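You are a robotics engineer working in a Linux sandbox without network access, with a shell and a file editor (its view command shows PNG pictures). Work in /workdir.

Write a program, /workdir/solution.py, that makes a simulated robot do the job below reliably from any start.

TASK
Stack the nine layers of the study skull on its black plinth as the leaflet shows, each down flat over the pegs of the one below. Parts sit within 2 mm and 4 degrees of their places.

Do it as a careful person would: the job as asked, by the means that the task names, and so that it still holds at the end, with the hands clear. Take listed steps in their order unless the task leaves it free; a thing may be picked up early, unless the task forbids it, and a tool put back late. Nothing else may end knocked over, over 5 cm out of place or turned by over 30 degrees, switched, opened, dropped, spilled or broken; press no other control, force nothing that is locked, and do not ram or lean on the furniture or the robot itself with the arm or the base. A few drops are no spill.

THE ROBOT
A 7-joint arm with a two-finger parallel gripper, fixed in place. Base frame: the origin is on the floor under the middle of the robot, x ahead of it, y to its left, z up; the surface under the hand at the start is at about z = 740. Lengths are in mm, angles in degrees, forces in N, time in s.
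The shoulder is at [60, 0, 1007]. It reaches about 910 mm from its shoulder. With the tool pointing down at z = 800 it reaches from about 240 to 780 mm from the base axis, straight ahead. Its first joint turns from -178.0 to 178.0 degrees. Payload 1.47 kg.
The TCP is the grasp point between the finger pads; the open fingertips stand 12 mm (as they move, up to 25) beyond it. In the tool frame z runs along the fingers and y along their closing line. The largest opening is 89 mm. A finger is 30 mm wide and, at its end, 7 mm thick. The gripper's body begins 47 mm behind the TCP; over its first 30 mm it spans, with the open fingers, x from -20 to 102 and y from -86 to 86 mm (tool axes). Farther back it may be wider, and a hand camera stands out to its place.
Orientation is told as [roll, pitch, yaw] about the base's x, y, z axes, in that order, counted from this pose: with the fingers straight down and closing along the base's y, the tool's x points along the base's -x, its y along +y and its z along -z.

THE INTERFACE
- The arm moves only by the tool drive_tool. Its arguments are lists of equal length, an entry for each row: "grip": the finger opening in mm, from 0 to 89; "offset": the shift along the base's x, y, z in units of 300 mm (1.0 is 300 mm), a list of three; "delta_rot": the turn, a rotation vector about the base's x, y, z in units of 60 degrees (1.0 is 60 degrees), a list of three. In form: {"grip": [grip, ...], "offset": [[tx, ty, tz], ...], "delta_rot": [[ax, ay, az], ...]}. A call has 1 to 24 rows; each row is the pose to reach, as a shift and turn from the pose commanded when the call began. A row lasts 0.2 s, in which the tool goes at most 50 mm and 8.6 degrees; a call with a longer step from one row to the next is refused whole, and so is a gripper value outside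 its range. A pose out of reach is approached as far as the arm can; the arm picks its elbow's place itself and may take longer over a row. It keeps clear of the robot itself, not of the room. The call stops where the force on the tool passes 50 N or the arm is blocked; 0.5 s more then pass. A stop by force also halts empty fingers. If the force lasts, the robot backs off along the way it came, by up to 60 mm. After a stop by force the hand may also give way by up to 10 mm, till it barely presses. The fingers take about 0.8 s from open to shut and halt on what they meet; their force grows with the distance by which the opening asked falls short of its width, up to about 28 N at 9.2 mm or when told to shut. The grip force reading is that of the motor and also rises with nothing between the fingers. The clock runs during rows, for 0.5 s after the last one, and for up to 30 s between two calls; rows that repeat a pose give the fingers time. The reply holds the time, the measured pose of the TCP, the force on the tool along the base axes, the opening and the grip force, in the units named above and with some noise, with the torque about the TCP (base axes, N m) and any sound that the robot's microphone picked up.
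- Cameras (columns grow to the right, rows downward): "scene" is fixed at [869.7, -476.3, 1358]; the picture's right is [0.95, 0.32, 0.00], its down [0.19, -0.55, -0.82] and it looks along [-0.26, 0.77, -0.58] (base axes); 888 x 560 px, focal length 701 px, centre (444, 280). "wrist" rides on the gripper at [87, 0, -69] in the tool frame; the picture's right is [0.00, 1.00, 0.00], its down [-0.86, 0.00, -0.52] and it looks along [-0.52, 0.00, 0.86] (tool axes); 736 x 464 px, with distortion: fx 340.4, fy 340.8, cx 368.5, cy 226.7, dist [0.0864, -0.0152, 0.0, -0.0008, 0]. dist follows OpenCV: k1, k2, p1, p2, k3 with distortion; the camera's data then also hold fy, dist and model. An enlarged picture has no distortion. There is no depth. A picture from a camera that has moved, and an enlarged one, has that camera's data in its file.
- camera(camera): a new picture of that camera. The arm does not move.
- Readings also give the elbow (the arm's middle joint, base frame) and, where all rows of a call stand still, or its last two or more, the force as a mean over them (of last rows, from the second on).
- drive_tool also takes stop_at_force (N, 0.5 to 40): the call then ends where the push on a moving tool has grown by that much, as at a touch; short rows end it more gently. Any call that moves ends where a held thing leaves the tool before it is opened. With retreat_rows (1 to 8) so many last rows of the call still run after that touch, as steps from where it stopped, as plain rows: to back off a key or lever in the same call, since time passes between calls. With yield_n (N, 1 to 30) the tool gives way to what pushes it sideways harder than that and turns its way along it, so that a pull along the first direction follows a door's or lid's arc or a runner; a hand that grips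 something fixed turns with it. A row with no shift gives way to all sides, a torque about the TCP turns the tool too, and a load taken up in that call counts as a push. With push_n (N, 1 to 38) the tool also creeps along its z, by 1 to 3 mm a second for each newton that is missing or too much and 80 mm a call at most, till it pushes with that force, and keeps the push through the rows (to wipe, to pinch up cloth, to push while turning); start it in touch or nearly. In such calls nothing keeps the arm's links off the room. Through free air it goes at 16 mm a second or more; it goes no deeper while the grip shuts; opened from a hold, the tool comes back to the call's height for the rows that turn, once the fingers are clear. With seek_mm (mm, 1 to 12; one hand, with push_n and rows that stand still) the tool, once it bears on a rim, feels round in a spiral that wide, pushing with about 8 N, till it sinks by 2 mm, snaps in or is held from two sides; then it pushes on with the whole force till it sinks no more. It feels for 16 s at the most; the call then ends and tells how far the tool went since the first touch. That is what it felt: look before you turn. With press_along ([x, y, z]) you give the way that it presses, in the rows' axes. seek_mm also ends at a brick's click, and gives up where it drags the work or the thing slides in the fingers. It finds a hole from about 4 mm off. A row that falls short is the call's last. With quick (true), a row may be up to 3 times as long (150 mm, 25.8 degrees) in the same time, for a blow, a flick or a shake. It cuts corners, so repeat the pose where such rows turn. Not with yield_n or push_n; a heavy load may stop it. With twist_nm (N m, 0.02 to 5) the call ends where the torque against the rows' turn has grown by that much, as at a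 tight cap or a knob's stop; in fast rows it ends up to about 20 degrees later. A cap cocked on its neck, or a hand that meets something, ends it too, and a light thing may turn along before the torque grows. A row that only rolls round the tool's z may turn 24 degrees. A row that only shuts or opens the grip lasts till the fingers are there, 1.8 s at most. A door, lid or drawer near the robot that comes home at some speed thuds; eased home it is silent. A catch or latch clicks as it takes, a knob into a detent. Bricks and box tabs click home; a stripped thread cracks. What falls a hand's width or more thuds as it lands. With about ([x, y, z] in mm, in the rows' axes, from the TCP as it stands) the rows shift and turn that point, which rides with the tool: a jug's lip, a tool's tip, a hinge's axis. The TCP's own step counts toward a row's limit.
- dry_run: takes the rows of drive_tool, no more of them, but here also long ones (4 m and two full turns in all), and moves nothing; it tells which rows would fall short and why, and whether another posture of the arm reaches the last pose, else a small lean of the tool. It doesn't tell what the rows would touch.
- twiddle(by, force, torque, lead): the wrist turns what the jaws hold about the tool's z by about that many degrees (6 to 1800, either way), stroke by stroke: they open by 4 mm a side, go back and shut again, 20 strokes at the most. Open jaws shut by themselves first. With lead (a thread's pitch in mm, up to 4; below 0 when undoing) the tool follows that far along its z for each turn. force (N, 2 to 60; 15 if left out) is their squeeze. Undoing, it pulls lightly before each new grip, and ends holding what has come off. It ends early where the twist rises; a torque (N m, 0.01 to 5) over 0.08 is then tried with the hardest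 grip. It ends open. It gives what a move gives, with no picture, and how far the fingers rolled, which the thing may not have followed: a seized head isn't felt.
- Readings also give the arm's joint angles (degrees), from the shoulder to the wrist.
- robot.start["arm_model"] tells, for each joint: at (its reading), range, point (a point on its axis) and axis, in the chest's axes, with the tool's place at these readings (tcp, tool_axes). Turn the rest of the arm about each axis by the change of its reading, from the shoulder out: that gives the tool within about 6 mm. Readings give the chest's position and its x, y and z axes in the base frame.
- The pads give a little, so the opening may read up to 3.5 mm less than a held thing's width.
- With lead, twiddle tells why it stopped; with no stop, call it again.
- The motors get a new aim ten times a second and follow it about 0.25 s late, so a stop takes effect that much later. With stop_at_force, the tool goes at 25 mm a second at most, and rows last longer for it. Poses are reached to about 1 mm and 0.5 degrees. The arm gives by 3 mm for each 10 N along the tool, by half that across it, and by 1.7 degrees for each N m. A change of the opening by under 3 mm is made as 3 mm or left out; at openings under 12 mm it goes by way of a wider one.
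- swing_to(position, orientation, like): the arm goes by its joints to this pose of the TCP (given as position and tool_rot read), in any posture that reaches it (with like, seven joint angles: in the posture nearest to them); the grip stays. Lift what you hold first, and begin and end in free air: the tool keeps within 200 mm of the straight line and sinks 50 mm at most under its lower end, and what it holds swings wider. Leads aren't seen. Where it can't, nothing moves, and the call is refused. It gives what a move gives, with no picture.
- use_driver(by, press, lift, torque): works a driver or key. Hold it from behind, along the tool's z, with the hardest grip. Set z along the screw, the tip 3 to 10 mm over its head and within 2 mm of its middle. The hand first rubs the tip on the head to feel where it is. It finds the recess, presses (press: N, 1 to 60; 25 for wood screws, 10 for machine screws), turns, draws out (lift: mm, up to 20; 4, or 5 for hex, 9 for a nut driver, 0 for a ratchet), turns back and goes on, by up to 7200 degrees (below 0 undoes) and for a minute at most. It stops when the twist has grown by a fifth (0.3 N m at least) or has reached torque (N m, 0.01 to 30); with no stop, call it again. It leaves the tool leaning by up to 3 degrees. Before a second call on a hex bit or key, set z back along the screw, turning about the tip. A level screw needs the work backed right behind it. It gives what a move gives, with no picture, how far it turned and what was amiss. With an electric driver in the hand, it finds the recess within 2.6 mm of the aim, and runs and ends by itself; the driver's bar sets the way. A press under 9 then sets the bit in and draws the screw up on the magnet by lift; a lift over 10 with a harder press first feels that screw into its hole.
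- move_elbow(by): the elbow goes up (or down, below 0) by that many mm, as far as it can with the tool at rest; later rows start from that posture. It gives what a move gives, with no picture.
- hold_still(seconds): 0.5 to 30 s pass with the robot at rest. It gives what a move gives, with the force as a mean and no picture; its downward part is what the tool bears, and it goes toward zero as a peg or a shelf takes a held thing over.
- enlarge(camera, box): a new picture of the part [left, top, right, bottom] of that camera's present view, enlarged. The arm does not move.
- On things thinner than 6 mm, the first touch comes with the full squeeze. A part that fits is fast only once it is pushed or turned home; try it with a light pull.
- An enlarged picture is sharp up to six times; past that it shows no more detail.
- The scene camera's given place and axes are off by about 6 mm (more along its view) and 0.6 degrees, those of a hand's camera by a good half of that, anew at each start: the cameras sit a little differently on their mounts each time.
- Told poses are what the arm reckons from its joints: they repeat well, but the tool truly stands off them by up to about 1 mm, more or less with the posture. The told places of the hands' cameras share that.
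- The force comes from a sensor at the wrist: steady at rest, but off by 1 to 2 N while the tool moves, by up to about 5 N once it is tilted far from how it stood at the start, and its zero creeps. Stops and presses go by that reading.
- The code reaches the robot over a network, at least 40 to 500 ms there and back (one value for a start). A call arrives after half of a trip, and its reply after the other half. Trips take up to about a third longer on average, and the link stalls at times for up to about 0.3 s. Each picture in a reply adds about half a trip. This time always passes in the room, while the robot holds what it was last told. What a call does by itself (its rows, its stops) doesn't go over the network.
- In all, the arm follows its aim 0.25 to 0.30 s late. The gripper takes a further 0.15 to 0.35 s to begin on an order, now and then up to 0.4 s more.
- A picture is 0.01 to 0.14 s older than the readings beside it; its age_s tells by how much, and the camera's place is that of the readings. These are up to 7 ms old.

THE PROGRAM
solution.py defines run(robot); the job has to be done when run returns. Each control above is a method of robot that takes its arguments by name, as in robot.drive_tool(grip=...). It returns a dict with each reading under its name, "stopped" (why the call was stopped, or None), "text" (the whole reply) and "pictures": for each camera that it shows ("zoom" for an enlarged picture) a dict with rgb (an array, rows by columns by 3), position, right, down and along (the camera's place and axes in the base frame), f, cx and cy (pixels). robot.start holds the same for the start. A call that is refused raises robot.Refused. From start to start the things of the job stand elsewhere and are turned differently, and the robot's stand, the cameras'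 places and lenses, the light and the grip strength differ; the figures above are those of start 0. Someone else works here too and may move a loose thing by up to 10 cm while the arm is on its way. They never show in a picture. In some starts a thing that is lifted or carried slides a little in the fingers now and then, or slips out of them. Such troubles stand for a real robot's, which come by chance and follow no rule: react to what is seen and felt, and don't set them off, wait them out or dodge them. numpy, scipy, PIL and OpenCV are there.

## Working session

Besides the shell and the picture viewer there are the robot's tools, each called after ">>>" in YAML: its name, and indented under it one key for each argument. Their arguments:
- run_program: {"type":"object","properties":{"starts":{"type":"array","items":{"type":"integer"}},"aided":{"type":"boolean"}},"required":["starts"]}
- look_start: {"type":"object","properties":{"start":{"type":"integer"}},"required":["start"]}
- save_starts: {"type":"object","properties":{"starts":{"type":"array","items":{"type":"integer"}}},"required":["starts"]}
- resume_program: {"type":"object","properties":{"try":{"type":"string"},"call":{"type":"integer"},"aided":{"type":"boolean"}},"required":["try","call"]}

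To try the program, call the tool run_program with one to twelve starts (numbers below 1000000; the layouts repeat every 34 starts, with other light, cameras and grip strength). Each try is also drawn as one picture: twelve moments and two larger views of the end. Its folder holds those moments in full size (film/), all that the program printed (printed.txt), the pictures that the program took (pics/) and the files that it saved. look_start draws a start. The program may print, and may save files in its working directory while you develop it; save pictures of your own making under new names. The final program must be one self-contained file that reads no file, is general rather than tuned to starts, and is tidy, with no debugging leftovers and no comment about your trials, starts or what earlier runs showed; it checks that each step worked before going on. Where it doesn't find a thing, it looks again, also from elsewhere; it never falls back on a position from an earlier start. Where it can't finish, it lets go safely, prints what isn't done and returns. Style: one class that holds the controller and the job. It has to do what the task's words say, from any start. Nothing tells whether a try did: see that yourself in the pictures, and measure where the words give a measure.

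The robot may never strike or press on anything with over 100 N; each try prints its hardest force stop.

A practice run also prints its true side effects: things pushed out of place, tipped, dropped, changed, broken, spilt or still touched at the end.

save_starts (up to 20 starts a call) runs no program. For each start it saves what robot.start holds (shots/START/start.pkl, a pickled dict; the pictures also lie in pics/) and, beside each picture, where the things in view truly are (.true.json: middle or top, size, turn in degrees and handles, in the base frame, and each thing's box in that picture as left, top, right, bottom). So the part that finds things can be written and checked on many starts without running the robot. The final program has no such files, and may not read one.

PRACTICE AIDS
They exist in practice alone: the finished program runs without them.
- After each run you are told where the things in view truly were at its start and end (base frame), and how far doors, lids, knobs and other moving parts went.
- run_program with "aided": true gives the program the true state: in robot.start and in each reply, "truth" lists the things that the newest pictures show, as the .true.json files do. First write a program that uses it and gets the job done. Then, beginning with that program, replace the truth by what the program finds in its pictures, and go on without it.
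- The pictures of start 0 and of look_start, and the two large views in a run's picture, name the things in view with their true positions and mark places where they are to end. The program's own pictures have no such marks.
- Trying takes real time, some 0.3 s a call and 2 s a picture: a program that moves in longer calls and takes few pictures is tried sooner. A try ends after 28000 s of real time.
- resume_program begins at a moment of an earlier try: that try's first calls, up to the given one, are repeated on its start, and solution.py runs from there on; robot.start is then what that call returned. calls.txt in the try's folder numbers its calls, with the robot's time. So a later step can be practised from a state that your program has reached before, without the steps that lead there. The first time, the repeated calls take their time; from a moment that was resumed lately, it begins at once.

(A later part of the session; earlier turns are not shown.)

View /workdir/a.png

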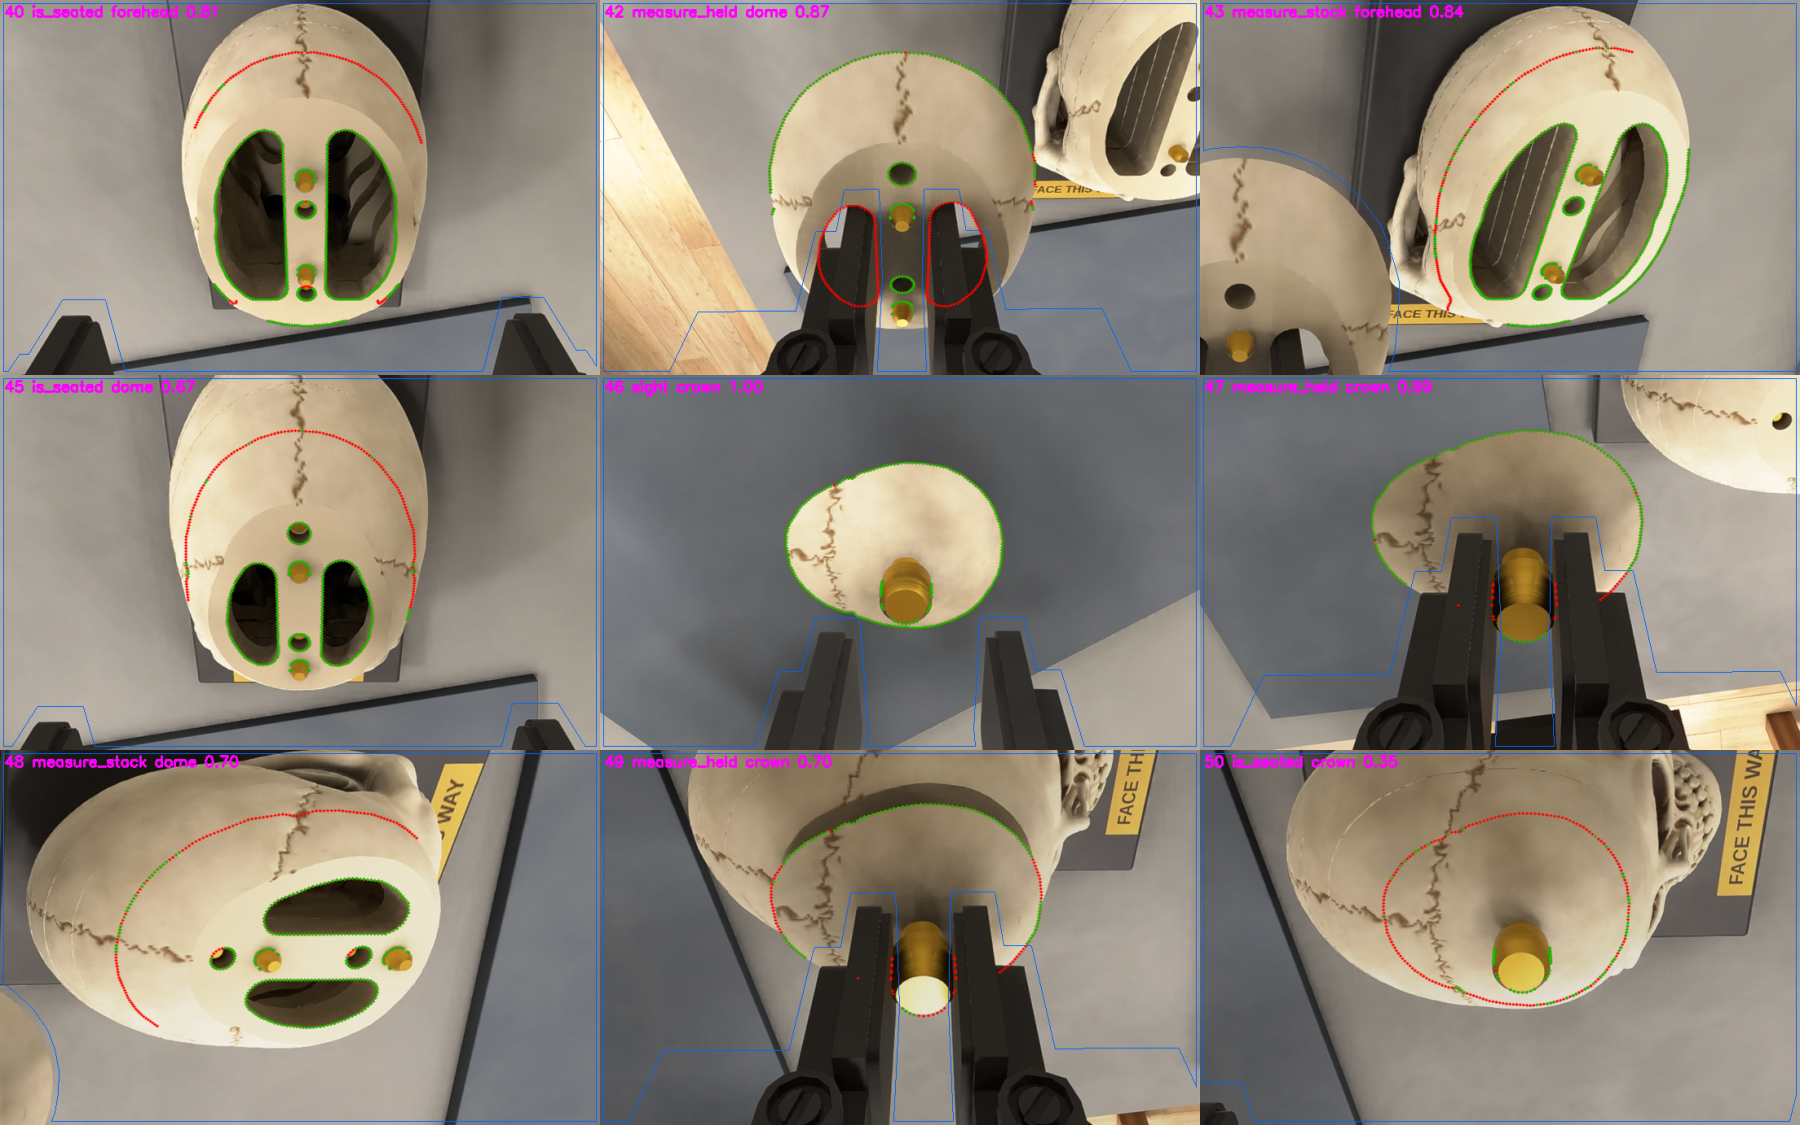

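```bash
cd /workdir && cat mk.sh && cat src/a_head.py && cat src/c_vision.py
```

```text
#!/bin/bash
cd /workdir
cat src/a_head.py dev/outlines.py src/c_vision.py src/d_hand.py src/e_job.py > dev/core.py
if [ "$1" = final ]; then cat dev/core.py src/f_run.py > solution.py; else cat dev/core.py dev/wrap.py $2 > solution.py; fi
python3 -m py_compile solution.py && wc -l solution.py
"""Stacks the nine layers of the study skull on its plinth.

The hand camera finds each part by its outline. A layer is taken by its middle bar, measured again in the
fingers, lined up with the pegs below and lowered by feel. Lengths are in mm, angles in degrees, poses are
4 x 4 matrices. A layer's frame lies on its underside, midway between its holes, with x toward the face;
the plinth's frame lies on its top, midway between its pegs.
"""
from itertools import product
from types import SimpleNamespace

import cv2
import numpy as np
from scipy import fft
from scipy.optimize import least_squares
from scipy.spatial.transform import Rotation

LAYERS = ('chin', 'lower teeth', 'upper teeth', 'cheek', 'eye', 'brow', 'forehead', 'dome', 'crown')
THICKNESS = 11.5
PEG_HEIGHT = 7.0
PLINTH_HEIGHT = 16.0
BOARD_HEIGHT = 8.0
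TABLE = 740.0
LEAFLET_LEAN = 30.0
ATTEMPTS = 3

# Outlines in tenths of a mm, with the material on their left: 'top' on the upper face, 'foot' on the
# underside, 'brim' where the upper face meets a sloping side. All but dome and crown are mirrored in y.


# ---- Geometry

def turn(vector):
    return cv2.Rodrigues(np.radians(np.asarray(vector, float)))[0]


def turn_of(matrix):
    return Rotation.from_matrix(matrix[:3, :3]).as_rotvec(degrees=True)


def frame(rotation=np.eye(3), place=(0, 0, 0)):
    pose = np.eye(4)
    pose[:3, :3], pose[:3, 3] = rotation, place
    return pose


def shift(x=0.0, y=0.0, z=0.0):
    return frame(place=(x, y, z))


def spin(x=0.0, y=0.0, z=0.0):
    return frame(turn((x, y, z)))


def inverse(pose):
    return np.linalg.inv(pose)


def apply(pose, points):
    return np.asarray(points) @ pose[:3, :3].T + pose[:3, 3]


def heading(vector):
    return np.degrees(np.arctan2(vector[1], vector[0]))


def wrap(angle):
    return (angle + 180) % 360 - 180


def tilt_of(pose):
    return np.degrees(np.arccos(min(abs(pose[2, 2]), 1.0)))


def levelled(pose):
    return frame(turn((0, 0, heading(pose[:3, 0]))), pose[:3, 3])


def difference(a, b):
    """The distance and the angle between two poses."""
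    return np.linalg.norm(a[:3, 3] - b[:3, 3]), np.linalg.norm(turn_of(inverse(a) @ b))


def corners(*spans):
    return np.array(list(product(*spans)), float)


def box_distance(points, low, high):
    """The distance of the nearest point from a box; below zero inside it."""
    out = np.maximum(np.subtract(low, points), np.subtract(points, high))
    return (np.linalg.norm(np.maximum(out, 0), axis=-1) + np.minimum(out.max(-1), 0)).min()


# ---- Edge models. A row holds a point (x, y, z), the normal (x, y) toward the darker side, the range of
# the sight line's slope along that normal in which the edge shows, and 1 where it is yellow, not bright.

ALWAYS = (-99, 99)


def trace(line, z, slopes=ALWAYS, yellow=0, gap=1.0):
    line = np.asarray(line, float)
    run = np.r_[0, np.cumsum(np.linalg.norm(np.diff(line, axis=0), axis=1))]
    count = max(int(run[-1] / gap), 1)
    marks = (np.arange(count) + 0.5) * run[-1] / count
    behind, points, ahead = (np.c_[np.interp(marks + d, run, line[:, 0]), np.interp(marks + d, run, line[:, 1])]
                             for d in (-0.5, 0, 0.5))
    along = (ahead - behind) / np.linalg.norm(ahead - behind, axis=1)[:, None]
    return np.c_[points, np.full(count, z), along[:, 1], -along[:, 0], np.tile([*slopes, yellow], (count, 1))]


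def ring(x, z, radius, slopes=ALWAYS, yellow=0, count=24):
    """A disc's edge, or with a radius below zero a hole's."""
    angles = np.arange(count) * 2 * np.pi / count
    out = np.c_[np.cos(angles), np.sin(angles)]
    return np.c_[[x, 0] + abs(radius) * out, np.full(count, z), np.sign(radius) * out,
                 np.tile([*slopes, yellow], (count, 1))]


def rectangle(back, front, half):
    return [(back, -half), (front, -half), (front, half), (back, half), (back, -half)]


def peg(x, z):
    return np.vstack([ring(x, z, 3.0, (-99, 0), 1), ring(x, z + 2, 3.0, (-0.1, 0.1), 1, 48)])


def layer_model(name):
    foot_shows = {'forehead': 0.05, 'dome': 0.3, 'crown': 0.8}
    rows = []
    for kind, text in OUTLINES[name].items():
        z, slopes = {'top': (THICKNESS, ALWAYS), 'brim': (THICKNESS, (0.55, 99)),
                     'foot': (0.3 * (name == 'crown'), (-99, foot_shows.get(name)))}[kind]
        for piece in text.split(';'):
            line = np.array([pair.split(',') for pair in piece.split()], float) / 10
            rows.append(trace(line, z, slopes))
            if name not in ('dome', 'crown'):
                rows.append(trace(line[::-1] * [1, -1], z, slopes))
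    if name == 'crown':
        rows += [ring(-1.8, z, 6.9, (-0.06, 0.06), 1, 96) for z in (19, 21, 23, 25)]
        rows += [ring(-1.8, 27, 6.6, (0.1, 0.4), 1, 48), ring(-1.8, 30, 5.2, (0.5, 99), 1, 32)]
    else:
        holes, pegs = ((-19, 19), (-7, 29)) if LAYERS.index(name) % 2 else ((-18, 18), (-30, 8))
        rows += [ring(x, THICKNESS, -3.3) for x in holes] + [peg(x, THICKNESS) for x in pegs]
    return np.vstack(rows)


def plinth_model():
    body = rectangle(-81, 95, 55)[::-1]
    return np.vstack([trace(body, -0.8, (-99, 0), gap=2), trace(body, -PLINTH_HEIGHT + 1, (0, 99), gap=2),
                      trace(rectangle(78.8, 93.5, 35.3), 0.1, yellow=1), peg(-18, 0), peg(18, 0)])


def leaflet_model():
    """The sheet's border, in a frame at the middle of its foot with x up the sheet."""
    return trace(rectangle(10, 307, 210), 0, gap=5)


def marks_of(name, model):
    """The edges by which a thing is searched for, in a few level planes."""
    if name == 'leaflet':
        back = np.tan(np.radians(LEAFLET_LEAN))
        rows = [trace([(9 * back, 210), (9 * back, -210)], 9, gap=5)]
        rows += [trace([(266 * back, -210), (266 * back, 210)], 266, gap=5)]
        rows += [trace([(z * back + 8 * side, 210 * side), (z * back - 8 * side, 210 * side)], z)
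                 for z in (40, 90, 140, 190, 240) for side in (-1, 1)]
        return np.vstack(rows)
    marks = model[(model[:, 5] < -9) & ((model[:, 7] == 0) | (model[:, 6] > 9))]
    return np.vstack([marks, ring(-1.8, 23, 6.9, yellow=1, count=60)]) if name == 'crown' else marks


def seat(index):
    """A layer's place in the plinth's frame."""
    return shift(-11.0 * (index % 2), 0, index * THICKNESS)


# ---- Pictures

def make_view(picture, camera):
    rgb = cv2.GaussianBlur(picture['rgb'].astype(np.float32), (0, 0), 0.8)
    red, green, blue = cv2.split(rgb)
    shades = [1.2 * red + 0.3 * green - 0.5 * blue, 255 * (red - blue) / (red + 25)]
    slopes = np.dstack([cv2.Sobel(s, cv2.CV_32F, dx, 1 - dx, scale=1 / 8) for s in shades for dx in (1, 0)])
    free = np.zeros(rgb.shape[:2], np.uint8)
    free[4:-4, 4:-4] = 1
    return SimpleNamespace(camera=camera, f=picture['f'], centre=np.array([picture['cx'], picture['cy']]),
                           shades=shades, slopes=slopes, free=free)


def camera_of(picture):
    left, _, right = np.linalg.svd(np.array([picture['right'], picture['down'], picture['along']]).T)
    return frame(left @ right, picture['position'])


def project(view, points):
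    """The pixels of points, and the size of a pixel there."""
    local = (points - view.camera[:3, 3]) @ view.camera[:3, :3]
    size = np.maximum(local[..., 2], 1.0) / view.f
    return local[..., :2] / size[..., None] + view.centre, size


def sample(image, pixels, mode=cv2.INTER_LINEAR):
    pixels = np.asarray(pixels, np.float32)
    if pixels.ndim == 2:
        return cv2.remap(image, pixels[None], None, mode)[0]
    return cv2.remap(image, pixels, None, mode)


def blank_out(view, points):
    """Leaves out of the view what a convex body with these corners hides."""
    pixels = np.clip(project(view, points)[0], -20000, 20000).astype(np.int32)
    cv2.fillConvexPoly(view.free, cv2.convexHull(pixels), 0)


def find_edges(view, model, pose, reach):
    """Looks across the model's visible edges. Each edge found is a plane through the camera."""
    eye = apply(inverse(pose), view.camera[:3, 3])
    ray = model[:, :3] - eye
    slope = (ray[:, :2] * model[:, 3:5]).sum(1) / np.maximum(-ray[:, 2], 1e-3)
    facing = (slope >= model[:, 5]) & (slope <= model[:, 6])
    points = apply(pose, model[:, :3])
    pixels, size = project(view, points)
    seen = facing & (sample(view.free, pixels, cv2.INTER_NEAREST) > 0)
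    if seen.sum() < 20:
        return None
    rows, points, pixels, size = model[seen], points[seen], pixels[seen], size[seen]
    along = project(view, points + 0.1 * np.c_[-rows[:, 4], rows[:, 3]] @ pose[:3, :2].T)[0] - pixels
    normal = np.c_[-along[:, 1], along[:, 0]] / (np.linalg.norm(along, axis=1)[:, None] + 1e-9)
    half = int(np.clip(reach / np.median(size), 3, 60))
    steps = np.arange(-half - 1, half + 2)
    line = pixels[:, None] + steps[None, :, None] * normal[:, None]
    rise = sample(view.slopes, line)
    rise = np.where(rows[:, 7, None, None] > 0, rise[..., 2:], rise[..., :2])
    fall = -(rise * normal[:, None]).sum(2)
    skew = np.abs(rise[..., 0] * normal[:, None, 1] - rise[..., 1] * normal[:, None, 0])[:, 1:-1]
    before, here, after = fall[:, :-2], fall[:, 1:-1], fall[:, 2:]
    peak = (here >= before) & (here > after) & (here > 1.6 * skew)
    peak &= sample(view.free, line[:, 1:-1], cv2.INTER_NEAREST) > 0
    best = (np.where(peak, here, 0) * np.exp(-(steps[1:-1] / half) ** 2)).argmax(1)
    before, here, after, peak = (a[np.arange(len(best)), best] for a in (before, here, after, peak))
    found = peak & (here > max(1.5, 0.1 * np.percentile(here, 75)))
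    if found.sum() < 12:
        return None
    offset = best - half + 0.5 * (before - after) / np.minimum(before - 2 * here + after, -1e-6)
    edge = (pixels + offset[:, None] * normal - view.centre) / view.f
    planes = np.c_[normal, -(normal * edge).sum(1)]
    planes /= np.linalg.norm(planes, axis=1)[:, None]
    return SimpleNamespace(points=rows[found, :3], planes=planes[found], size=size[found],
                           seen=int(seen.sum()), facing=int(facing.sum()))


def fit(view, model, guess, spread, reaches=(8, 4, 2, 1, 0.8)):
    """Moves the model onto the view's edges. spread: how far the guess may be off in place, height, tilt, yaw.

    The result's support is the share of the visible edges that were met, its score that of all facing ones.
    """
    place, height, tilt, yaw = spread
    prior = 1 / np.array([place, place, height, tilt, tilt, yaw]) ** 2
    pose = guess
    for reach in reaches:
        edges = find_edges(view, model, pose, reach)
        if edges is None:
            return SimpleNamespace(pose=guess, support=0.0, score=0.0)
        planes = edges.planes @ view.camera[:3, :3].T
        for scale in (1.0, 0.6, 0.4, 0.25, 0.25):
            points = apply(pose, edges.points)
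            miss = ((points - view.camera[:3, 3]) * planes).sum(1) + 0.15 * edges.size
            width = np.maximum(scale * reach, 0.6 * edges.size)
            weight = 1 / (1 + (miss / width) ** 2) ** 2 / (2 * width) ** 2
            effect = np.c_[planes, np.radians(np.cross(points - pose[:3, 3], planes))]
            drift = np.r_[pose[:3, 3] - guess[:3, 3], turn_of(pose[:3, :3] @ guess[:3, :3].T)]
            step = -np.linalg.solve(effect.T @ (effect * weight[:, None]) + np.diag(prior),
                                    effect.T @ (weight * miss) + prior * drift)
            pose = frame(turn(step[3:]) @ pose[:3, :3], pose[:3, 3] + step[:3])
    met = np.abs(miss) < np.maximum(0.35, 0.8 * edges.size)
    return SimpleNamespace(pose=pose, support=met.sum() / edges.seen, score=met.sum() / edges.facing,
                           points=edges.points[met], planes=edges.planes[met], size=edges.size[met])


def search(view, marks, plane, radius, angles, cell, count):
    """The best poses for a model's marks, shifted within a plane by up to radius and turned by the angles."""
    extent = np.abs(marks[:, :2]).max()
    side = fft.next_fast_len(int(2 * (radius + extent) / cell))
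    axis = (np.arange(side) - side // 2) * cell
    x, y = np.meshgrid(axis, axis)
    levels = []
    for z, yellow in np.unique(marks[:, [2, 7]], axis=0):
        pixels, size = project(view, apply(plane, np.dstack([x, y, np.full_like(x, z)])))
        free = cv2.erode(sample(view.free, pixels, cv2.INTER_NEAREST), np.ones((5, 5)))
        if not free.any():
            continue
        shade = cv2.GaussianBlur(view.shades[int(yellow)], (0, 0), 0.4 * cell / np.median(size[free > 0]))
        rise_y, rise_x = np.gradient(cv2.GaussianBlur(sample(shade, pixels), (0, 0), 0.7))
        fall = -(rise_x + 1j * rise_y) * free
        rows = marks[(marks[:, 2] == z) & (marks[:, 7] == yellow)]
        levels.append((fft.fft2((fall / (np.abs(fall) + 8)).astype(np.complex64)),
                       (rows[:, 0] + 1j * rows[:, 1]) / cell, rows[:, 3] + 1j * rows[:, 4]))
    best, best_angle = np.zeros((side, side)), np.zeros((side, side))
    for angle in angles if levels else ():
        rotor, total = np.exp(1j * np.radians(angle)), 0
        for spectrum, points, normals in levels:
            stamp = np.zeros((side, side), np.complex64)
            at = points * rotor
            np.add.at(stamp, (np.rint(at.imag).astype(int), np.rint(at.real).astype(int)), normals * rotor)
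            total = total + spectrum * np.conj(fft.fft2(stamp))
        score = fft.ifft2(total).real
        best_angle[score > best] = angle
        best = np.maximum(best, score)
    best[np.hypot(x, y) > radius] = 0
    poses = []
    while len(poses) < count and best.max() > 0:
        top = np.unravel_index(best.argmax(), best.shape)
        poses.append(plane @ shift(x[top], y[top]) @ spin(z=best_angle[top]))
        best[np.hypot(x - x[top], y - y[top]) < 8 * cell] = 0
    return poses
```

```bash
cd /workdir && cat src/d_hand.py && cat src/f_run.py && cat dev/wrap.py && wc dev/outlines.py && head -c 1500 dev/outlines.py
```

```text
# ---- The hand

DOWN = np.diag([-1.0, 1, -1, 1])
OUTWARD = np.diag([1.0, -1, -1, 1])
WIDE = 89.0

# Where the fingers may take a layer: its width there, the best x and the range of x, how low the tips go.
HOLDS = {
    'chin': (72, 22, (22, 22), 2.5), 'lower teeth': (14, -16.5, (-40, 5), 3.5),
    'upper teeth': (14, -14, (-60, 25), 3.0), 'cheek': (14, -4, (-55, 35), 2.5), 'eye': (14, -12, (-65, 25), 2.5),
    'brow': (14, 0, (-50, 35), 2.5), 'forehead': (14, -14, (-50, 25), 2.5), 'dome': (14, 9.3, (-15, 30), 3.5),
    'crown': (14, -1.8, (-1.8, -1.8), 17.0)}

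# The corners of the finger links, the camera, the gripper's body and the wrist, in the tool's frame.
HAND = np.vstack([corners((-20, 20), (-86, 86), (-47, -90)), corners((75, 115), (-50, 0, 50), (-55, -100)),
                  corners((-70, 45), (-45, 45), (-70, -160)), corners((-60, 60), (-60, 60), (-240, -320)),
                  corners((-16, 16), (-58, 0, 58), (0, 20))])


def tip_length(opening):
    """How far the fingertips stand beyond the TCP."""
    return np.sqrt(55 ** 2 - (opening / 2 - 9) ** 2) - 30


def finger_room(points, opening):
    """The gap between the fingers and points in the tool's frame."""
    points = np.c_[points[:, 0], np.abs(points[:, 1]) - opening / 2, points[:, 2] - tip_length(opening)]
    return min(box_distance(points, (-16, 0, -60), (16, 7, 0)), box_distance(points, (-9, 0, -60), (9, 13, -9.5)))


def fingers_at(x, y, floor, yaw, pitch, opening):
    """The tool's pose with the lowest corner of the fingertips at the height floor."""
    height = floor + 15 * abs(np.sin(np.radians(pitch)))
    return shift(x, y, height) @ spin(z=yaw) @ spin(y=-pitch) @ OUTWARD @ shift(z=-tip_length(opening))


def walls_of(model):
    outline = model[(model[:, 7] == 0) & (np.abs(model[:, 1]) > 5), :2]
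    return np.vstack([np.c_[outline, np.full(len(outline), z)] for z in (3, 7, THICKNESS)])


def holds_of(name, model):
    """The ways to hold a layer, each with the tool's pose in the layer's frame."""
    width, best, (first, last), floor = HOLDS[name]
    walls = walls_of(model)
    holds = []
    for x, yaw, pitch in product({best, *np.arange(first, last, 4.0)}, range(0, 360, 30 if name == 'crown' else 180),
                                 (0, 8, 16, 24, 30, 36, 42)):
        tool = fingers_at(x, 0, floor, yaw, pitch, width)
        if name in ('chin', 'crown'):
            room, opening = 3.0, width + 14
        else:
            room, opening = max((finger_room(apply(inverse(tool), walls), w), w) for w in (17, 18, 20, 22, 24))
        if room > 0.6:
            cost = pitch + 0.3 * abs(x - best) + 4 * max(2.5 - room, 0)
            holds.append(SimpleNamespace(tool=tool, opening=opening, width=width, cost=cost))
    return holds


def blend(a, b, share):
    rotation = turn(share * turn_of(b[:3, :3] @ a[:3, :3].T)) @ a[:3, :3]
    return frame(rotation, a[:3, 3] + share * (b[:3, 3] - a[:3, 3]))


def run(robot):
    SkullStacker(robot).work()


# ---------------- practice-only logging
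import pickle, time, traceback
CX={'chin':9.2,'lower teeth':12.5,'upper teeth':-3.5,'cheek':2.9,'eye':-12.1,'brow':.4,'forehead':-14.1,'dome':.4,'crown':-4.2,'plinth':7}
def pstr(T): return str(np.round(T[:3,3],2).tolist())+str(np.round(turn_of(T),2).tolist())
class Spy:
    def __init__(s,robot): s.r=robot; s.start=robot.start; s.Refused=robot.Refused; s.f=open('trace.txt','w'); s.truth={}; s.pic=None; s.n=0
    def log(s,*a): print(*a,file=s.f); s.f.flush()
    def __getattr__(s,k):
        def call(**kw):
            r=getattr(s.r,k)(**kw); s.n+=1
            if 'position' in r and k!='camera':
                extra=[l for l in r['text'].split('\n') if l.split(':')[0] not in ('clock','position','tool_rot','force','wrist_torque','gripper_width','finger_force','joint angles','elbow','chest position','chest axes',"joints allow a turn about the tool's z of")]
                s.log('   .',s.n,k[:5],len(kw.get('grip',[])),r['clock'],r['position'],r['tool_rot'],'F',r['force'],'w',r['gripper_width'],'q',[round(q) for q in r["joint angles"]],r['stopped'] or '',' '.join(extra)[:200])
            else: s.pic=list(r['pictures'].values())[0]
            t=r.get('truth')
            if t:
                for x in (t['things'] if isinstance(t,dict) else t):
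                    n=x['name'].replace(' layer','').replace('skull ','')
                    if n in CX:
                        o=s.truth.get(n)
                        if o and (np.abs(np.subtract(o['centre'],x['centre'])).max()>1.5): s.log('   T moved',n,o['centre'],o.get('yaw'),'->',x['centre'],x.get('yaw'),x.get('tilt'))
                        s.truth[n]=x
            return r
        return call
class Dev(SkullStacker):
    rec=[]
    def match(s,view,name,guess,*a,**k):
        f=super().match(view,name,guess,*a,**k)
        who=traceback.extract_stack()[-2].name
        s.rec.append(dict(who=who,name=name,guess=guess,a=a,k=k,pic=cv2.imencode('.png',s.robot.pic['rgb'])[1],f=view.f,centre=view.centre,camera=view.camera,free=cv2.imencode('.png',view.free)[1],tool=s.tool,found=f and f.pose,truth=dict(s.robot.truth),width=s.width))
        s.robot.log(' M',len(s.rec)-1,who,name,'NONE' if not f else f'sup {f.support:.2f} sc {f.score:.2f} vs guess {pstr(inverse(guess)@f.pose)} z {f.pose[2,3]:.2f} tilt {tilt_of(f.pose):.2f}')
        return f
    def calibrate(s):
        super().calibrate(); s.robot.log('MOUNT',pstr(s.mount))
    def pick_out(s,view,best,middle):
        super().pick_out(view,best,middle); s.robot.log('SURVEY',{k[:5]:round(float(v),2) for k,v in best.items()})
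    def pick(s,name):
        s.robot.log('PICK',name); super().pick(name)
    def plan(s,name):
        h=super().plan(name); s.robot.log(' plan',h and (pstr(h.tool),h.opening,round(h.cost,1))); return h
    def feel_down(s,goal,force):
        g=super().feel_down(goal,force); s.robot.log(' feel_down left',round(g,2),'xy',np.round((s.tool-goal)[:2,3],2)); return g
def run(robot):
    spy=Spy(robot); d=Dev(spy); t0=time.time()
    try: d.work()
    except Exception: traceback.print_exc()
    finally:
        pickle.dump(d.rec,open('rec.pkl','wb')); print('real',round(time.time()-t0),'calls',spy.n,'clock',d.reply['clock'])
  68  681 6349 dev/outlines.py
OUTLINES = {
    'chin': dict(
        top="""487,275 437,303 389,319 162,356 131,359 117,352 111,343 113,329 124,316 143,305 147,300 144,295 107,283
            82,267 53,236 16,179 2,170 -9,167 -29,177 -66,217 -99,243 -136,265 -162,275 -204,288 -250,295 -295,294
            -344,288 -396,271 -442,248 -476,223 -510,190 -541,152 -566,108 -584,54 -590,7"""),
    'lower teeth': dict(
        top="""775,3 778,24 773,51; 767,77 747,121 732,145 704,177 688,190; 665,204 653,211 630,204 617,216 599,221
            567,210 443,211 415,215 402,227 397,239 395,279 410,307 426,319; 430,344 400,353 158,383 128,382 112,370
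            110,349 115,333 131,324 156,321 331,318 343,315 350,307 351,294 345,266 337,260 329,262 286,292 255,301
            234,303 196,295 143,260 123,255 105,258 84,268 56,303 52,314 54,345 39,393 32,401 14,407 -4,407 -27,399
            -42,387 -66,359 -83,350 -186,357 -273,341 -303,333 -363,308 -417,278 -459,248 -491,216 -529,164 -561,112
            -580,56 -585,0; 255,223 269,222 289,214 311,194 319,169 320,121 314,100 297,80 274,71 247,70 215,72 194,82
            177,106 174,133 184,155 215,203 234,218 254,223; -184,233 -138,234 -89,224 -53,210 -18,189 4,171 18,154
            25,136 26,118 19,97 7,83 -10,73 -31,71 -151,71 -310,71 -331,79 -341,88 -350,100 -355,118 -355,135 -348,154
            -335,169 -300,196 -253,218 -212,230 -184,233"""),
    'upper teeth': dict(
        top="""-87,369 -168,392 -203,399 -244,403 -301,403 -355,398 -412,386 -465,372 -522,3
```

```bash
cd /workdir && cat src/e_job.py
```

```text
class SkullStacker:
    """The controller and the job. A step that fails raises RuntimeError; its layer is then tried anew."""

    def __init__(self, robot):
        self.robot = robot
        self.models = {name: layer_model(name) for name in LAYERS}
        self.models.update(plinth=plinth_model(), leaflet=leaflet_model())
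        self.holds = {}
        self.shoulder = np.add(robot.start['chest position'], robot.start['arm_model']['point'][1])
        self.mount = np.eye(4)
        self.places = {}
        self.stacked = 0
        self.held = None
        self.read(robot.start)
        self.opening = self.width

    # ---- Moving

    def read(self, reply):
        self.reply = reply
        self.width = reply['gripper_width']
        self.tool = frame(Rotation.from_euler('xyz', reply['tool_rot'], degrees=True).as_matrix(),
                          reply['position']) @ DOWN

    def drive(self, rows, origin, **options):
        self.read(self.robot.drive_tool(
            grip=[float(self.opening)] * len(rows),
            offset=[((row[:3, 3] - origin[:3, 3]) / 300).tolist() for row in rows],
            delta_rot=[(turn_of(row[:3, :3] @ origin[:3, :3].T) / 60).tolist() for row in rows], **options))
        if self.held and self.width < self.held.width - 6:
            name, self.places[self.held.name] = self.held.name, levelled(self.tool @ self.held.pose)
            self.places[name][2, 3] = TABLE + BOARD_HEIGHT
            self.held = None
            raise RuntimeError(f'the {name} layer has slipped out of the fingers')

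    def follow(self, waypoints, step=40.0, **options):
        """Drives through the waypoints, and tells whether the tool got to the last."""
        rows = [self.tool]
        for goal in waypoints:
            start = rows[-1]
            distance, angle = difference(start, goal)
            count = int(max(distance / step, angle / 7.5)) + 1
            rows += [blend(start, goal, (i + 1) / count) for i in range(count)]
        rows += [rows[-1]] * 2
        for first in range(0, len(rows) - 1, 22):
            part = rows[first + 1:first + 23]
            self.drive(part, rows[first], **options)
            distance, angle = difference(self.tool, part[-1])
            if self.reply['stopped'] or distance > 8 or angle > 4:
                return False
        return True

    def move(self, *waypoints, step=40.0):
        if not self.follow(waypoints, step):
            raise RuntimeError(f"the arm did not get to its goal ({self.reply['stopped'] or 'it fell short'})")

    def land(self, *waypoints):
        """Moves, ending with a distinct shift and turn, as the arm leaves out very small steps."""
        goal = waypoints[-1]
        self.move(*waypoints[:-1], shift(z=3) @ goal @ spin(z=1.4), goal)

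    def settle(self, goal):
        """Goes a short way to a pose, and corrects what remains."""
        for _ in range(3):
            distance, angle = difference(self.tool, goal)
            if distance < 0.35 and angle < 0.2:
                break
            self.land(goal)

    def feel_down(self, goal, force):
        """Goes slowly to a pose, stopping at a touch. Returns how far above it the tool ended."""
        self.follow([goal], step=1.2, stop_at_force=force)
        return self.tool[2, 3] - goal[2, 3]

    def grip(self, opening):
        self.opening = opening
        self.drive([self.tool], self.tool)

    def rise(self, height):
        self.move(self.pulled_in(shift(z=height) @ self.tool), step=20)

    def polar(self, tool):
        """A pose as azimuth, radius, height, tilt (two components) and roll from 'camera outward'."""
        away = tool[:3, 3] - self.shoulder
        local = (spin(z=-heading(away)) @ tool @ OUTWARD)[:3, :3]
        axis = np.cross((0, 0, 1), local[:, 2])
        tilt = axis * tilt_of(local) / max(np.linalg.norm(axis), 1e-9)
        roll = heading((turn(-tilt) @ local)[:, 0])
        return np.array([heading(away), np.hypot(*away[:2]), tool[2, 3], tilt[0], tilt[1], roll])

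    def from_polar(self, azimuth, radius, z, tilt_x, tilt_y, roll):
        return (shift(*self.shoulder[:2], z) @ spin(z=azimuth) @ shift(radius) @ spin(tilt_x, tilt_y)
                @ spin(z=roll) @ OUTWARD)

    def spare_reach(self, tool):
        """How much farther the stretched arm would reach; the last two links are 247 and 76 long."""
        away = tool[:3, 3] - self.shoulder
        along = away @ tool[:3, 2]
        return 641 - np.hypot(np.sqrt(away @ away - along ** 2) - 76, along - 247)

    def leaflet_room(self, tool):
        if 'leaflet' not in self.places:
            return np.inf
        points = apply(inverse(self.places['leaflet']) @ tool, self.bulk())
        return box_distance(points, (0, -210, -150), (310, 210, 0)) - 20

    def stack_room(self, tool):
        """The gap between the stack and the hand above its fingers."""
        points = apply(inverse(self.places['plinth']) @ tool, HAND[HAND[:, 2] < 0])
        return box_distance(points, (-80, -50, -20), (75, 50, self.stacked * THICKNESS + PEG_HEIGHT)) - 15

    def bulk(self):
        if not self.held:
            return HAND
        return np.vstack([HAND, apply(self.held.pose, corners((-75, 75), (-40, 40), (0,)))])

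    def allows(self, tool):
        return (self.spare_reach(tool) > 0 and self.polar(tool)[1] > 215 and self.leaflet_room(tool) > 0
                and self.stack_room(tool) > 0)

    def pulled_in(self, tool):
        """The pose, drawn toward the robot as far as the reach and the leaflet ask."""
        inward = spin(z=self.polar(tool)[0])[:3, 0] * -4
        while min(self.spare_reach(tool), self.leaflet_room(tool)) < 0 and self.polar(tool)[1] > 250:
            tool = shift(*inward) @ tool
        return tool

    def lifted(self, tool):
        """The pose, raised till the fingers and their load pass over the loose layers and the stack."""
        lowest = apply(tool, self.bulk())[:, 2].min()
        floor = TABLE + BOARD_HEIGHT + 42
        if 'plinth' in self.places:
            top = self.places['plinth'][2, 3] + self.stacked * THICKNESS + 25 + 15 * (self.stacked == len(LAYERS))
            apart = np.linalg.norm((tool - self.places['plinth'])[:2, 3])
            floor = max(floor, top - max(apart - 180, 0))
        return self.pulled_in(shift(z=max(floor - lowest, 0)) @ tool)

    def travel(self, goal):
        """Goes round the robot to a pose, over all things, and rolling the way that the wrist allows."""
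        start, end = self.polar(self.tool), self.polar(goal)
        start[5] += 360 * round((-self.reply['joint angles'][6] - start[5]) / 360)
        if abs(end[5]) > 170 and abs(wrap(end[5] - start[5])) < 20:
            end[5] = start[5] + wrap(end[5] - start[5])
        span = np.abs(end - start)
        count = int(max(np.linalg.norm((goal - self.tool)[:3, 3]) / 32, (span[0] + span[3:].sum()) / 7)) + 1
        path = [self.lifted(self.from_polar(*(start + (end - start) * i / count))) for i in range(count + 1)]
        self.land(*path, goal)

    def straighten_arm(self):
        """Brings the elbow back on top, high over the table, where it has swung to the side."""
        if abs(self.reply['joint angles'][2]) < 25:
            return
        azimuth, *_, roll = self.polar(self.tool)
        roll = np.clip(roll, -140, 140)
        self.travel(self.from_polar(azimuth, 430, TABLE + 340, 0, 0, roll))
        try:
            self.read(self.robot.swing_to(position=self.reply['position'], orientation=self.reply['tool_rot'],
                                          like=[float(azimuth), -10, 0, 105, 0, 65, float(-roll)]))
        except self.robot.Refused:
            self.read(self.robot.move_elbow(by=300))

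    # ---- Seeing

    def look(self, around=None):
        """A view of the hand camera, enlarged to the given points, without the fingers."""
        wrist = self.robot.start['pictures']['wrist']
        whole = np.array(wrist['rgb'].shape[1::-1])
        low, high = np.zeros(2), whole
        if around is not None:
            camera = self.tool @ self.told_mount() @ self.mount
            lens = SimpleNamespace(camera=camera, f=wrist['f'], centre=np.array([wrist['cx'], wrist['cy']]))
            pixels = project(lens, around)[0]
            low, high = np.clip(pixels.min(0) - 12, 0, whole - 100), np.clip(pixels.max(0) + 12, 100, whole)
        picture = self.robot.enlarge(camera='wrist', box=[int(v) for v in (*low, *high)])['pictures']['zoom']
        view = make_view(picture, camera_of(picture) @ self.mount)
        tip = tip_length(self.width)
        for side in (-1, 1):
            pad = side * self.width / 2
            for spans in (((-17, 17), (pad - side, pad + 8 * side), (tip + 1, tip - 43)),
                          ((-10, 10), (pad, pad + 15 * side), (tip - 8, tip - 43)),
                          ((-17, 17), (pad + 3 * side, pad + 32 * side), (tip - 39, -60))):
                blank_out(view, apply(self.tool, corners(*spans)))
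        return view

    def told_mount(self):
        start = self.robot.start
        tool = frame(Rotation.from_euler('xyz', start['tool_rot'], degrees=True).as_matrix(), start['position'])
        return inverse(tool @ DOWN) @ camera_of(start['pictures']['wrist'])

    def outline(self, name, pose, margin=0.0):
        points = self.models[name][:, :3]
        return apply(pose, corners(*zip(points.min(0) - [margin, margin, 0], points.max(0) + [margin, margin, 0])))

    def match(self, view, name, guess, radius, angles, spread=(10, 10, 8, 15)):
        """The best fit of a thing near a guess, or None where the view does not show it."""
        model = self.models[name]
        guesses = [guess] + search(view, marks_of(name, model), guess, radius, angles, 1.5, 2)
        if name == 'crown' and len(angles) > 50:
            guesses += [pose @ shift(-7) @ spin(z=180) for pose in guesses]
        fits = [fit(view, model, pose, spread) for pose in guesses]
        best = max(fits, key=lambda found: found.support * found.score)
        return best if best.support > 0.55 and best.score > 0.15 else None

    def sight(self, name):
        """Looks at a loose thing from where the hand is, and notes its place."""
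        view = self.look(self.outline(name, self.places[name], 20))
        found = self.match(view, name, self.places[name], 50, range(0, 360, 5))
        if found:
            self.places[name] = found.pose
        return found

    def survey(self, names, azimuth):
        """Searches the table from above, turning farther and farther from an azimuth."""
        best = {name: 0.0 for name in names}
        self.opening = WIDE
        for swing, tilt in ((0, 40), (-30, 34), (30, 34), (-65, 34), (65, 34), (0, 20)):
            self.travel(self.from_polar(np.clip(azimuth + swing, -110, 110), 450, TABLE + 400, 0, -tilt, 0))
            self.pick_out(self.look(), best, self.from_polar(azimuth + swing, 520, 0, 0, 0, 0))
            if all(score > (0.55 if name == 'plinth' else 0.8) for name, score in best.items()):
                return
        self.pick_out(self.scene_view(), best, self.from_polar(azimuth, 520, 0, 0, 0, 0))
        missing = [name for name, score in best.items() if score < 0.4]
        if missing:
            raise RuntimeError('not found: ' + ', '.join(missing))

    def pick_out(self, view, best, middle):
        """Notes the places of those things that this view shows better than earlier ones."""
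        for name in [name for name, score in best.items() if score < 0.9]:
            plane = shift(*middle[:2, 3], TABLE + (PLINTH_HEIGHT if name == 'plinth' else BOARD_HEIGHT))
            model = self.models[name]
            for guess in search(view, marks_of(name, model), plane, 480, range(0, 360, 5), 2.5, 4):
                found = fit(view, model, guess, (10, 4, 4, 10), (6, 3, 2, 1.5))
                if found.score > best[name]:
                    best[name], self.places[name] = found.score, found.pose

    def scene_view(self):
        picture = self.robot.camera(camera='scene')['pictures']['scene']
        return make_view(picture, camera_of(picture))

    def find_leaflet(self):
        """Finds the leaflet that stands behind the plinth, to keep the hand off it."""
        first = self.robot.start['pictures']['scene']
        plane = spin(z=heading(self.places['plinth'][:3, 3])) @ shift(700, 0, TABLE)
        for get_view in (lambda: make_view(first, camera_of(first)), self.scene_view, self.look):
            view = get_view()
            for guess in search(view, marks_of('leaflet', None), plane, 500, range(-80, 81, 2), 10, 8):
                found = fit(view, self.models['leaflet'], guess @ spin(y=LEAFLET_LEAN - 90), (40, 10, 1, 5),
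                            (60, 30, 15, 8, 4))
                if found.score > 0.62:
                    self.places['leaflet'] = found.pose
                    return

    def calibrate(self):
        """Finds how the hand camera truly sits, by looking at one layer from several sides."""
        def stations(name):
            azimuth = self.polar(self.places[name])[0]
            middle = shift(*self.places[name][:2, 3], TABLE + BOARD_HEIGHT + THICKNESS) @ spin(z=azimuth)
            return [middle @ spin(z=roll) @ shift(x, y, z) @ spin(y=-pitch) @ OUTWARD
                    for roll, x, y, z, pitch in ((0, -30, 0, 130, 30), (-50, 0, 50, 95, 0), (-135, 0, 0, 70, 0),
                                                 (-20, 40, 0, 170, 0), (50, 0, -50, 95, 0), (135, 0, 0, 70, 0))]

        def misses(values):
            mount, pose = (frame(turn(v[3:]), v[:3]) for v in (values[:6], values[6:]))
            seen = [(apply(inverse(camera @ mount) @ first @ pose, found.points) * found.planes).sum(1)
                    + 0.15 * found.size for camera, found in sightings]
            return np.concatenate([*seen, values[:6] / [5, 5, 5, 0.5, 0.5, 0.5]])

        for name in sorted(LAYERS[1:6], key=lambda name: abs(self.polar(self.places[name])[1] - 470)):
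            if not all(map(self.allows, stations(name))):
                continue
            sightings = []
            for station in stations(name):
                self.travel(station)
                found = self.sight(name)
                if not found:
                    break
                sightings.append((self.tool @ self.told_mount(), found))
            else:
                first = self.places[name]
                result = least_squares(misses, np.zeros(12))
                if np.std(result.fun) < 0.3:
                    self.mount = frame(turn(result.x[3:6]), result.x[:3])
                    return
        raise RuntimeError('the hand camera could not be calibrated')

    # ---- Picking

    def plan(self, name):
        """The best hold that the arm can take where the layer lies and keep where it goes."""
        if name not in self.holds:
            self.holds[name] = holds_of(name, self.models[name])
        ends = (self.places[name], self.places['plinth'] @ seat(LAYERS.index(name)))

        def cost(hold):
            rolls = [abs(self.polar(end @ hold.tool)[5]) for end in ends]
            return hold.cost + sum(0.01 * roll + max(roll - 155, 0) for roll in rolls)

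        usable = [hold for hold in self.holds[name]
                  if all(self.allows(shift(z=z) @ end @ hold.tool) for end in ends for z in (0, 25))]
        return min(usable, key=cost, default=None)

    def approach(self, name):
        """Brings the fingers over a layer, looking at it again till it lies where it was last seen."""
        for _ in range(8):
            hold = self.plan(name)
            if not hold:
                self.draw_nearer(name)
                continue
            self.opening = hold.opening
            over = self.pulled_in(shift(z=42) @ self.places[name] @ hold.tool)
            self.travel(over)
            before = self.places[name]
            if not self.sight(name):
                self.survey([name], self.polar(before)[0])
                continue
            distance, angle = difference(before, self.places[name])
            if distance < 15 and angle < 10 and self.spare_reach(self.places[name] @ hold.tool) > -3:
                return hold
        raise RuntimeError(f'the hand could not be brought to the {name} layer')

    def draw_nearer(self, name):
        raise RuntimeError(f'the {name} layer is out of reach')

    def pick(self, name):
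        hold = self.approach(name)
        pose = self.places[name]
        grasp = pose @ hold.tool
        self.settle(pose @ shift(z=15) @ hold.tool)
        if self.feel_down(grasp, 5) > 2.5:
            raise RuntimeError(f'the fingers met something on their way down to the {name} layer')
        self.grip(0)
        if not hold.width - 5 < self.width < hold.width + 3:
            self.grip(hold.opening)
            raise RuntimeError(f'the fingers did not shut on the {name} layer')
        self.held = SimpleNamespace(name=name, pose=inverse(self.tool) @ pose, origin=pose,
                                    width=self.width, opening=hold.opening)
        self.move(shift(z=15) @ self.tool, step=5)

    def measure_held(self):
        """Finds how the layer sits in the fingers."""
        expected = self.tool @ self.held.pose
        view = self.look(self.outline(self.held.name, expected, 8))
        found = self.match(view, self.held.name, expected, 20, range(-20, 21, 4), (5, 5, 8, 8))
        if not found:
            raise RuntimeError(f'the {self.held.name} layer is not seen in the fingers')
        self.held.pose = inverse(self.tool) @ found.pose

    # ---- Placing

    def top_of_stack(self):
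        """The name of the stack's uppermost part, and its place in the plinth's frame."""
        return (LAYERS[self.stacked - 1], seat(self.stacked - 1)) if self.stacked else ('plinth', np.eye(4))

    def measure_stack(self):
        """Looks past the held layer at the top of the stack, and returns the place for that layer."""
        name, place = self.top_of_stack()
        goal = self.places['plinth'] @ seat(self.stacked) @ inverse(self.held.pose)
        roll = self.polar(goal)[5]

        def merit(tool):
            there = self.polar(tool)
            rolled = abs(roll + wrap(there[5] - roll))
            return (min(self.spare_reach(tool), self.leaflet_room(tool), there[1] - 215, 30)
                    - 5 * max(rolled - 160, 0) - 0.01 * there[1])

        aside = max((shift(z=60) @ goal @ shift(0, side * 115) for side in (-1, 1)), key=merit)
        self.travel(self.pulled_in(aside))
        self.measure_held()
        expected = self.places['plinth'] @ place
        view = self.look(self.outline(name, expected, 10))
        body = self.models[self.held.name][::5, :3]
        blank_out(view, apply(self.tool @ self.held.pose, np.vstack([body * [1.05, 1.05, z] for z in (0, 1)])))
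        found = self.match(view, name, levelled(expected), 30, range(-20, 21, 4), (10, 3, 0.2, 10))
        if not found:
            raise RuntimeError('the stack is not where it was')
        self.places['plinth'] = levelled(found.pose) @ inverse(place)
        return self.places['plinth'] @ seat(self.stacked)

    def put_on(self):
        """Lowers the held layer over the pegs until it lies flat, and lets go."""
        for _ in range(4):
            target = self.measure_stack()
            self.land(*(shift(z=z) @ target @ inverse(self.held.pose) for z in (30, PEG_HEIGHT + 4)))
            self.measure_held()
            self.settle(shift(z=PEG_HEIGHT + 4) @ target @ inverse(self.held.pose))
            gap = self.feel_down(shift(z=-2) @ target @ inverse(self.held.pose), 6) - 2
            if gap < 1.5:
                self.let_go()
                return
            self.rise(25)
        raise RuntimeError(f'the {self.held.name} layer does not go over the pegs')

    def let_go(self):
        held, self.held = self.held, None
        self.places[held.name] = self.tool @ held.pose
        self.grip(held.opening)
        self.move(shift(z=16) @ self.tool, step=5)

    def is_seated(self, name):
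        """Looks whether the layer that was just let go lies flat in its place."""
        expected = self.places['plinth'] @ seat(self.stacked)
        self.opening = WIDE
        self.rise(45)
        found = self.match(self.look(self.outline(name, expected, 10)), name, expected, 20, range(-20, 21, 4))
        if not found:
            return False
        self.places[name] = found.pose
        off = inverse(expected) @ found.pose
        return np.hypot(*off[:2, 3]) < 1.6 and off[2, 3] < 1.5 and tilt_of(off) < 1.5

    def put_back(self):
        """Sets the held layer down where it was taken."""
        rest = self.held.origin @ inverse(self.held.pose)
        self.travel(shift(z=15) @ rest)
        self.feel_down(shift(z=-6) @ rest, 4)
        self.let_go()

    # ---- The job

    def prepare(self):
        azimuth = self.polar(self.tool)[0]
        self.opening = WIDE
        self.rise(max(TABLE + 340 - self.tool[2, 3], 0))
        self.straighten_arm()
        self.survey(('plinth', *LAYERS), azimuth)
        self.find_leaflet()
        self.calibrate()

    def stack_layer(self, name):
        for _ in range(ATTEMPTS):
            try:
                self.straighten_arm()
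                self.pick(name)
                self.put_on()
                if not self.is_seated(name):
                    raise RuntimeError(f'the {name} layer does not lie flat in its place')
                self.stacked += 1
                return
            except (RuntimeError, self.robot.Refused) as trouble:
                print(f'Trying again: {trouble}.')
                if self.held:
                    self.put_back()
                self.rise(30)
        raise RuntimeError(f'the {name} layer could not be stacked')

    def work(self):
        try:
            self.prepare()
            for name in LAYERS:
                self.stack_layer(name)
            print('All nine layers are stacked.')
        except (RuntimeError, self.robot.Refused) as trouble:
            print(f'Giving up: {trouble}. Not stacked: {", ".join(LAYERS[self.stacked:])}.')
        self.rise(100)
```

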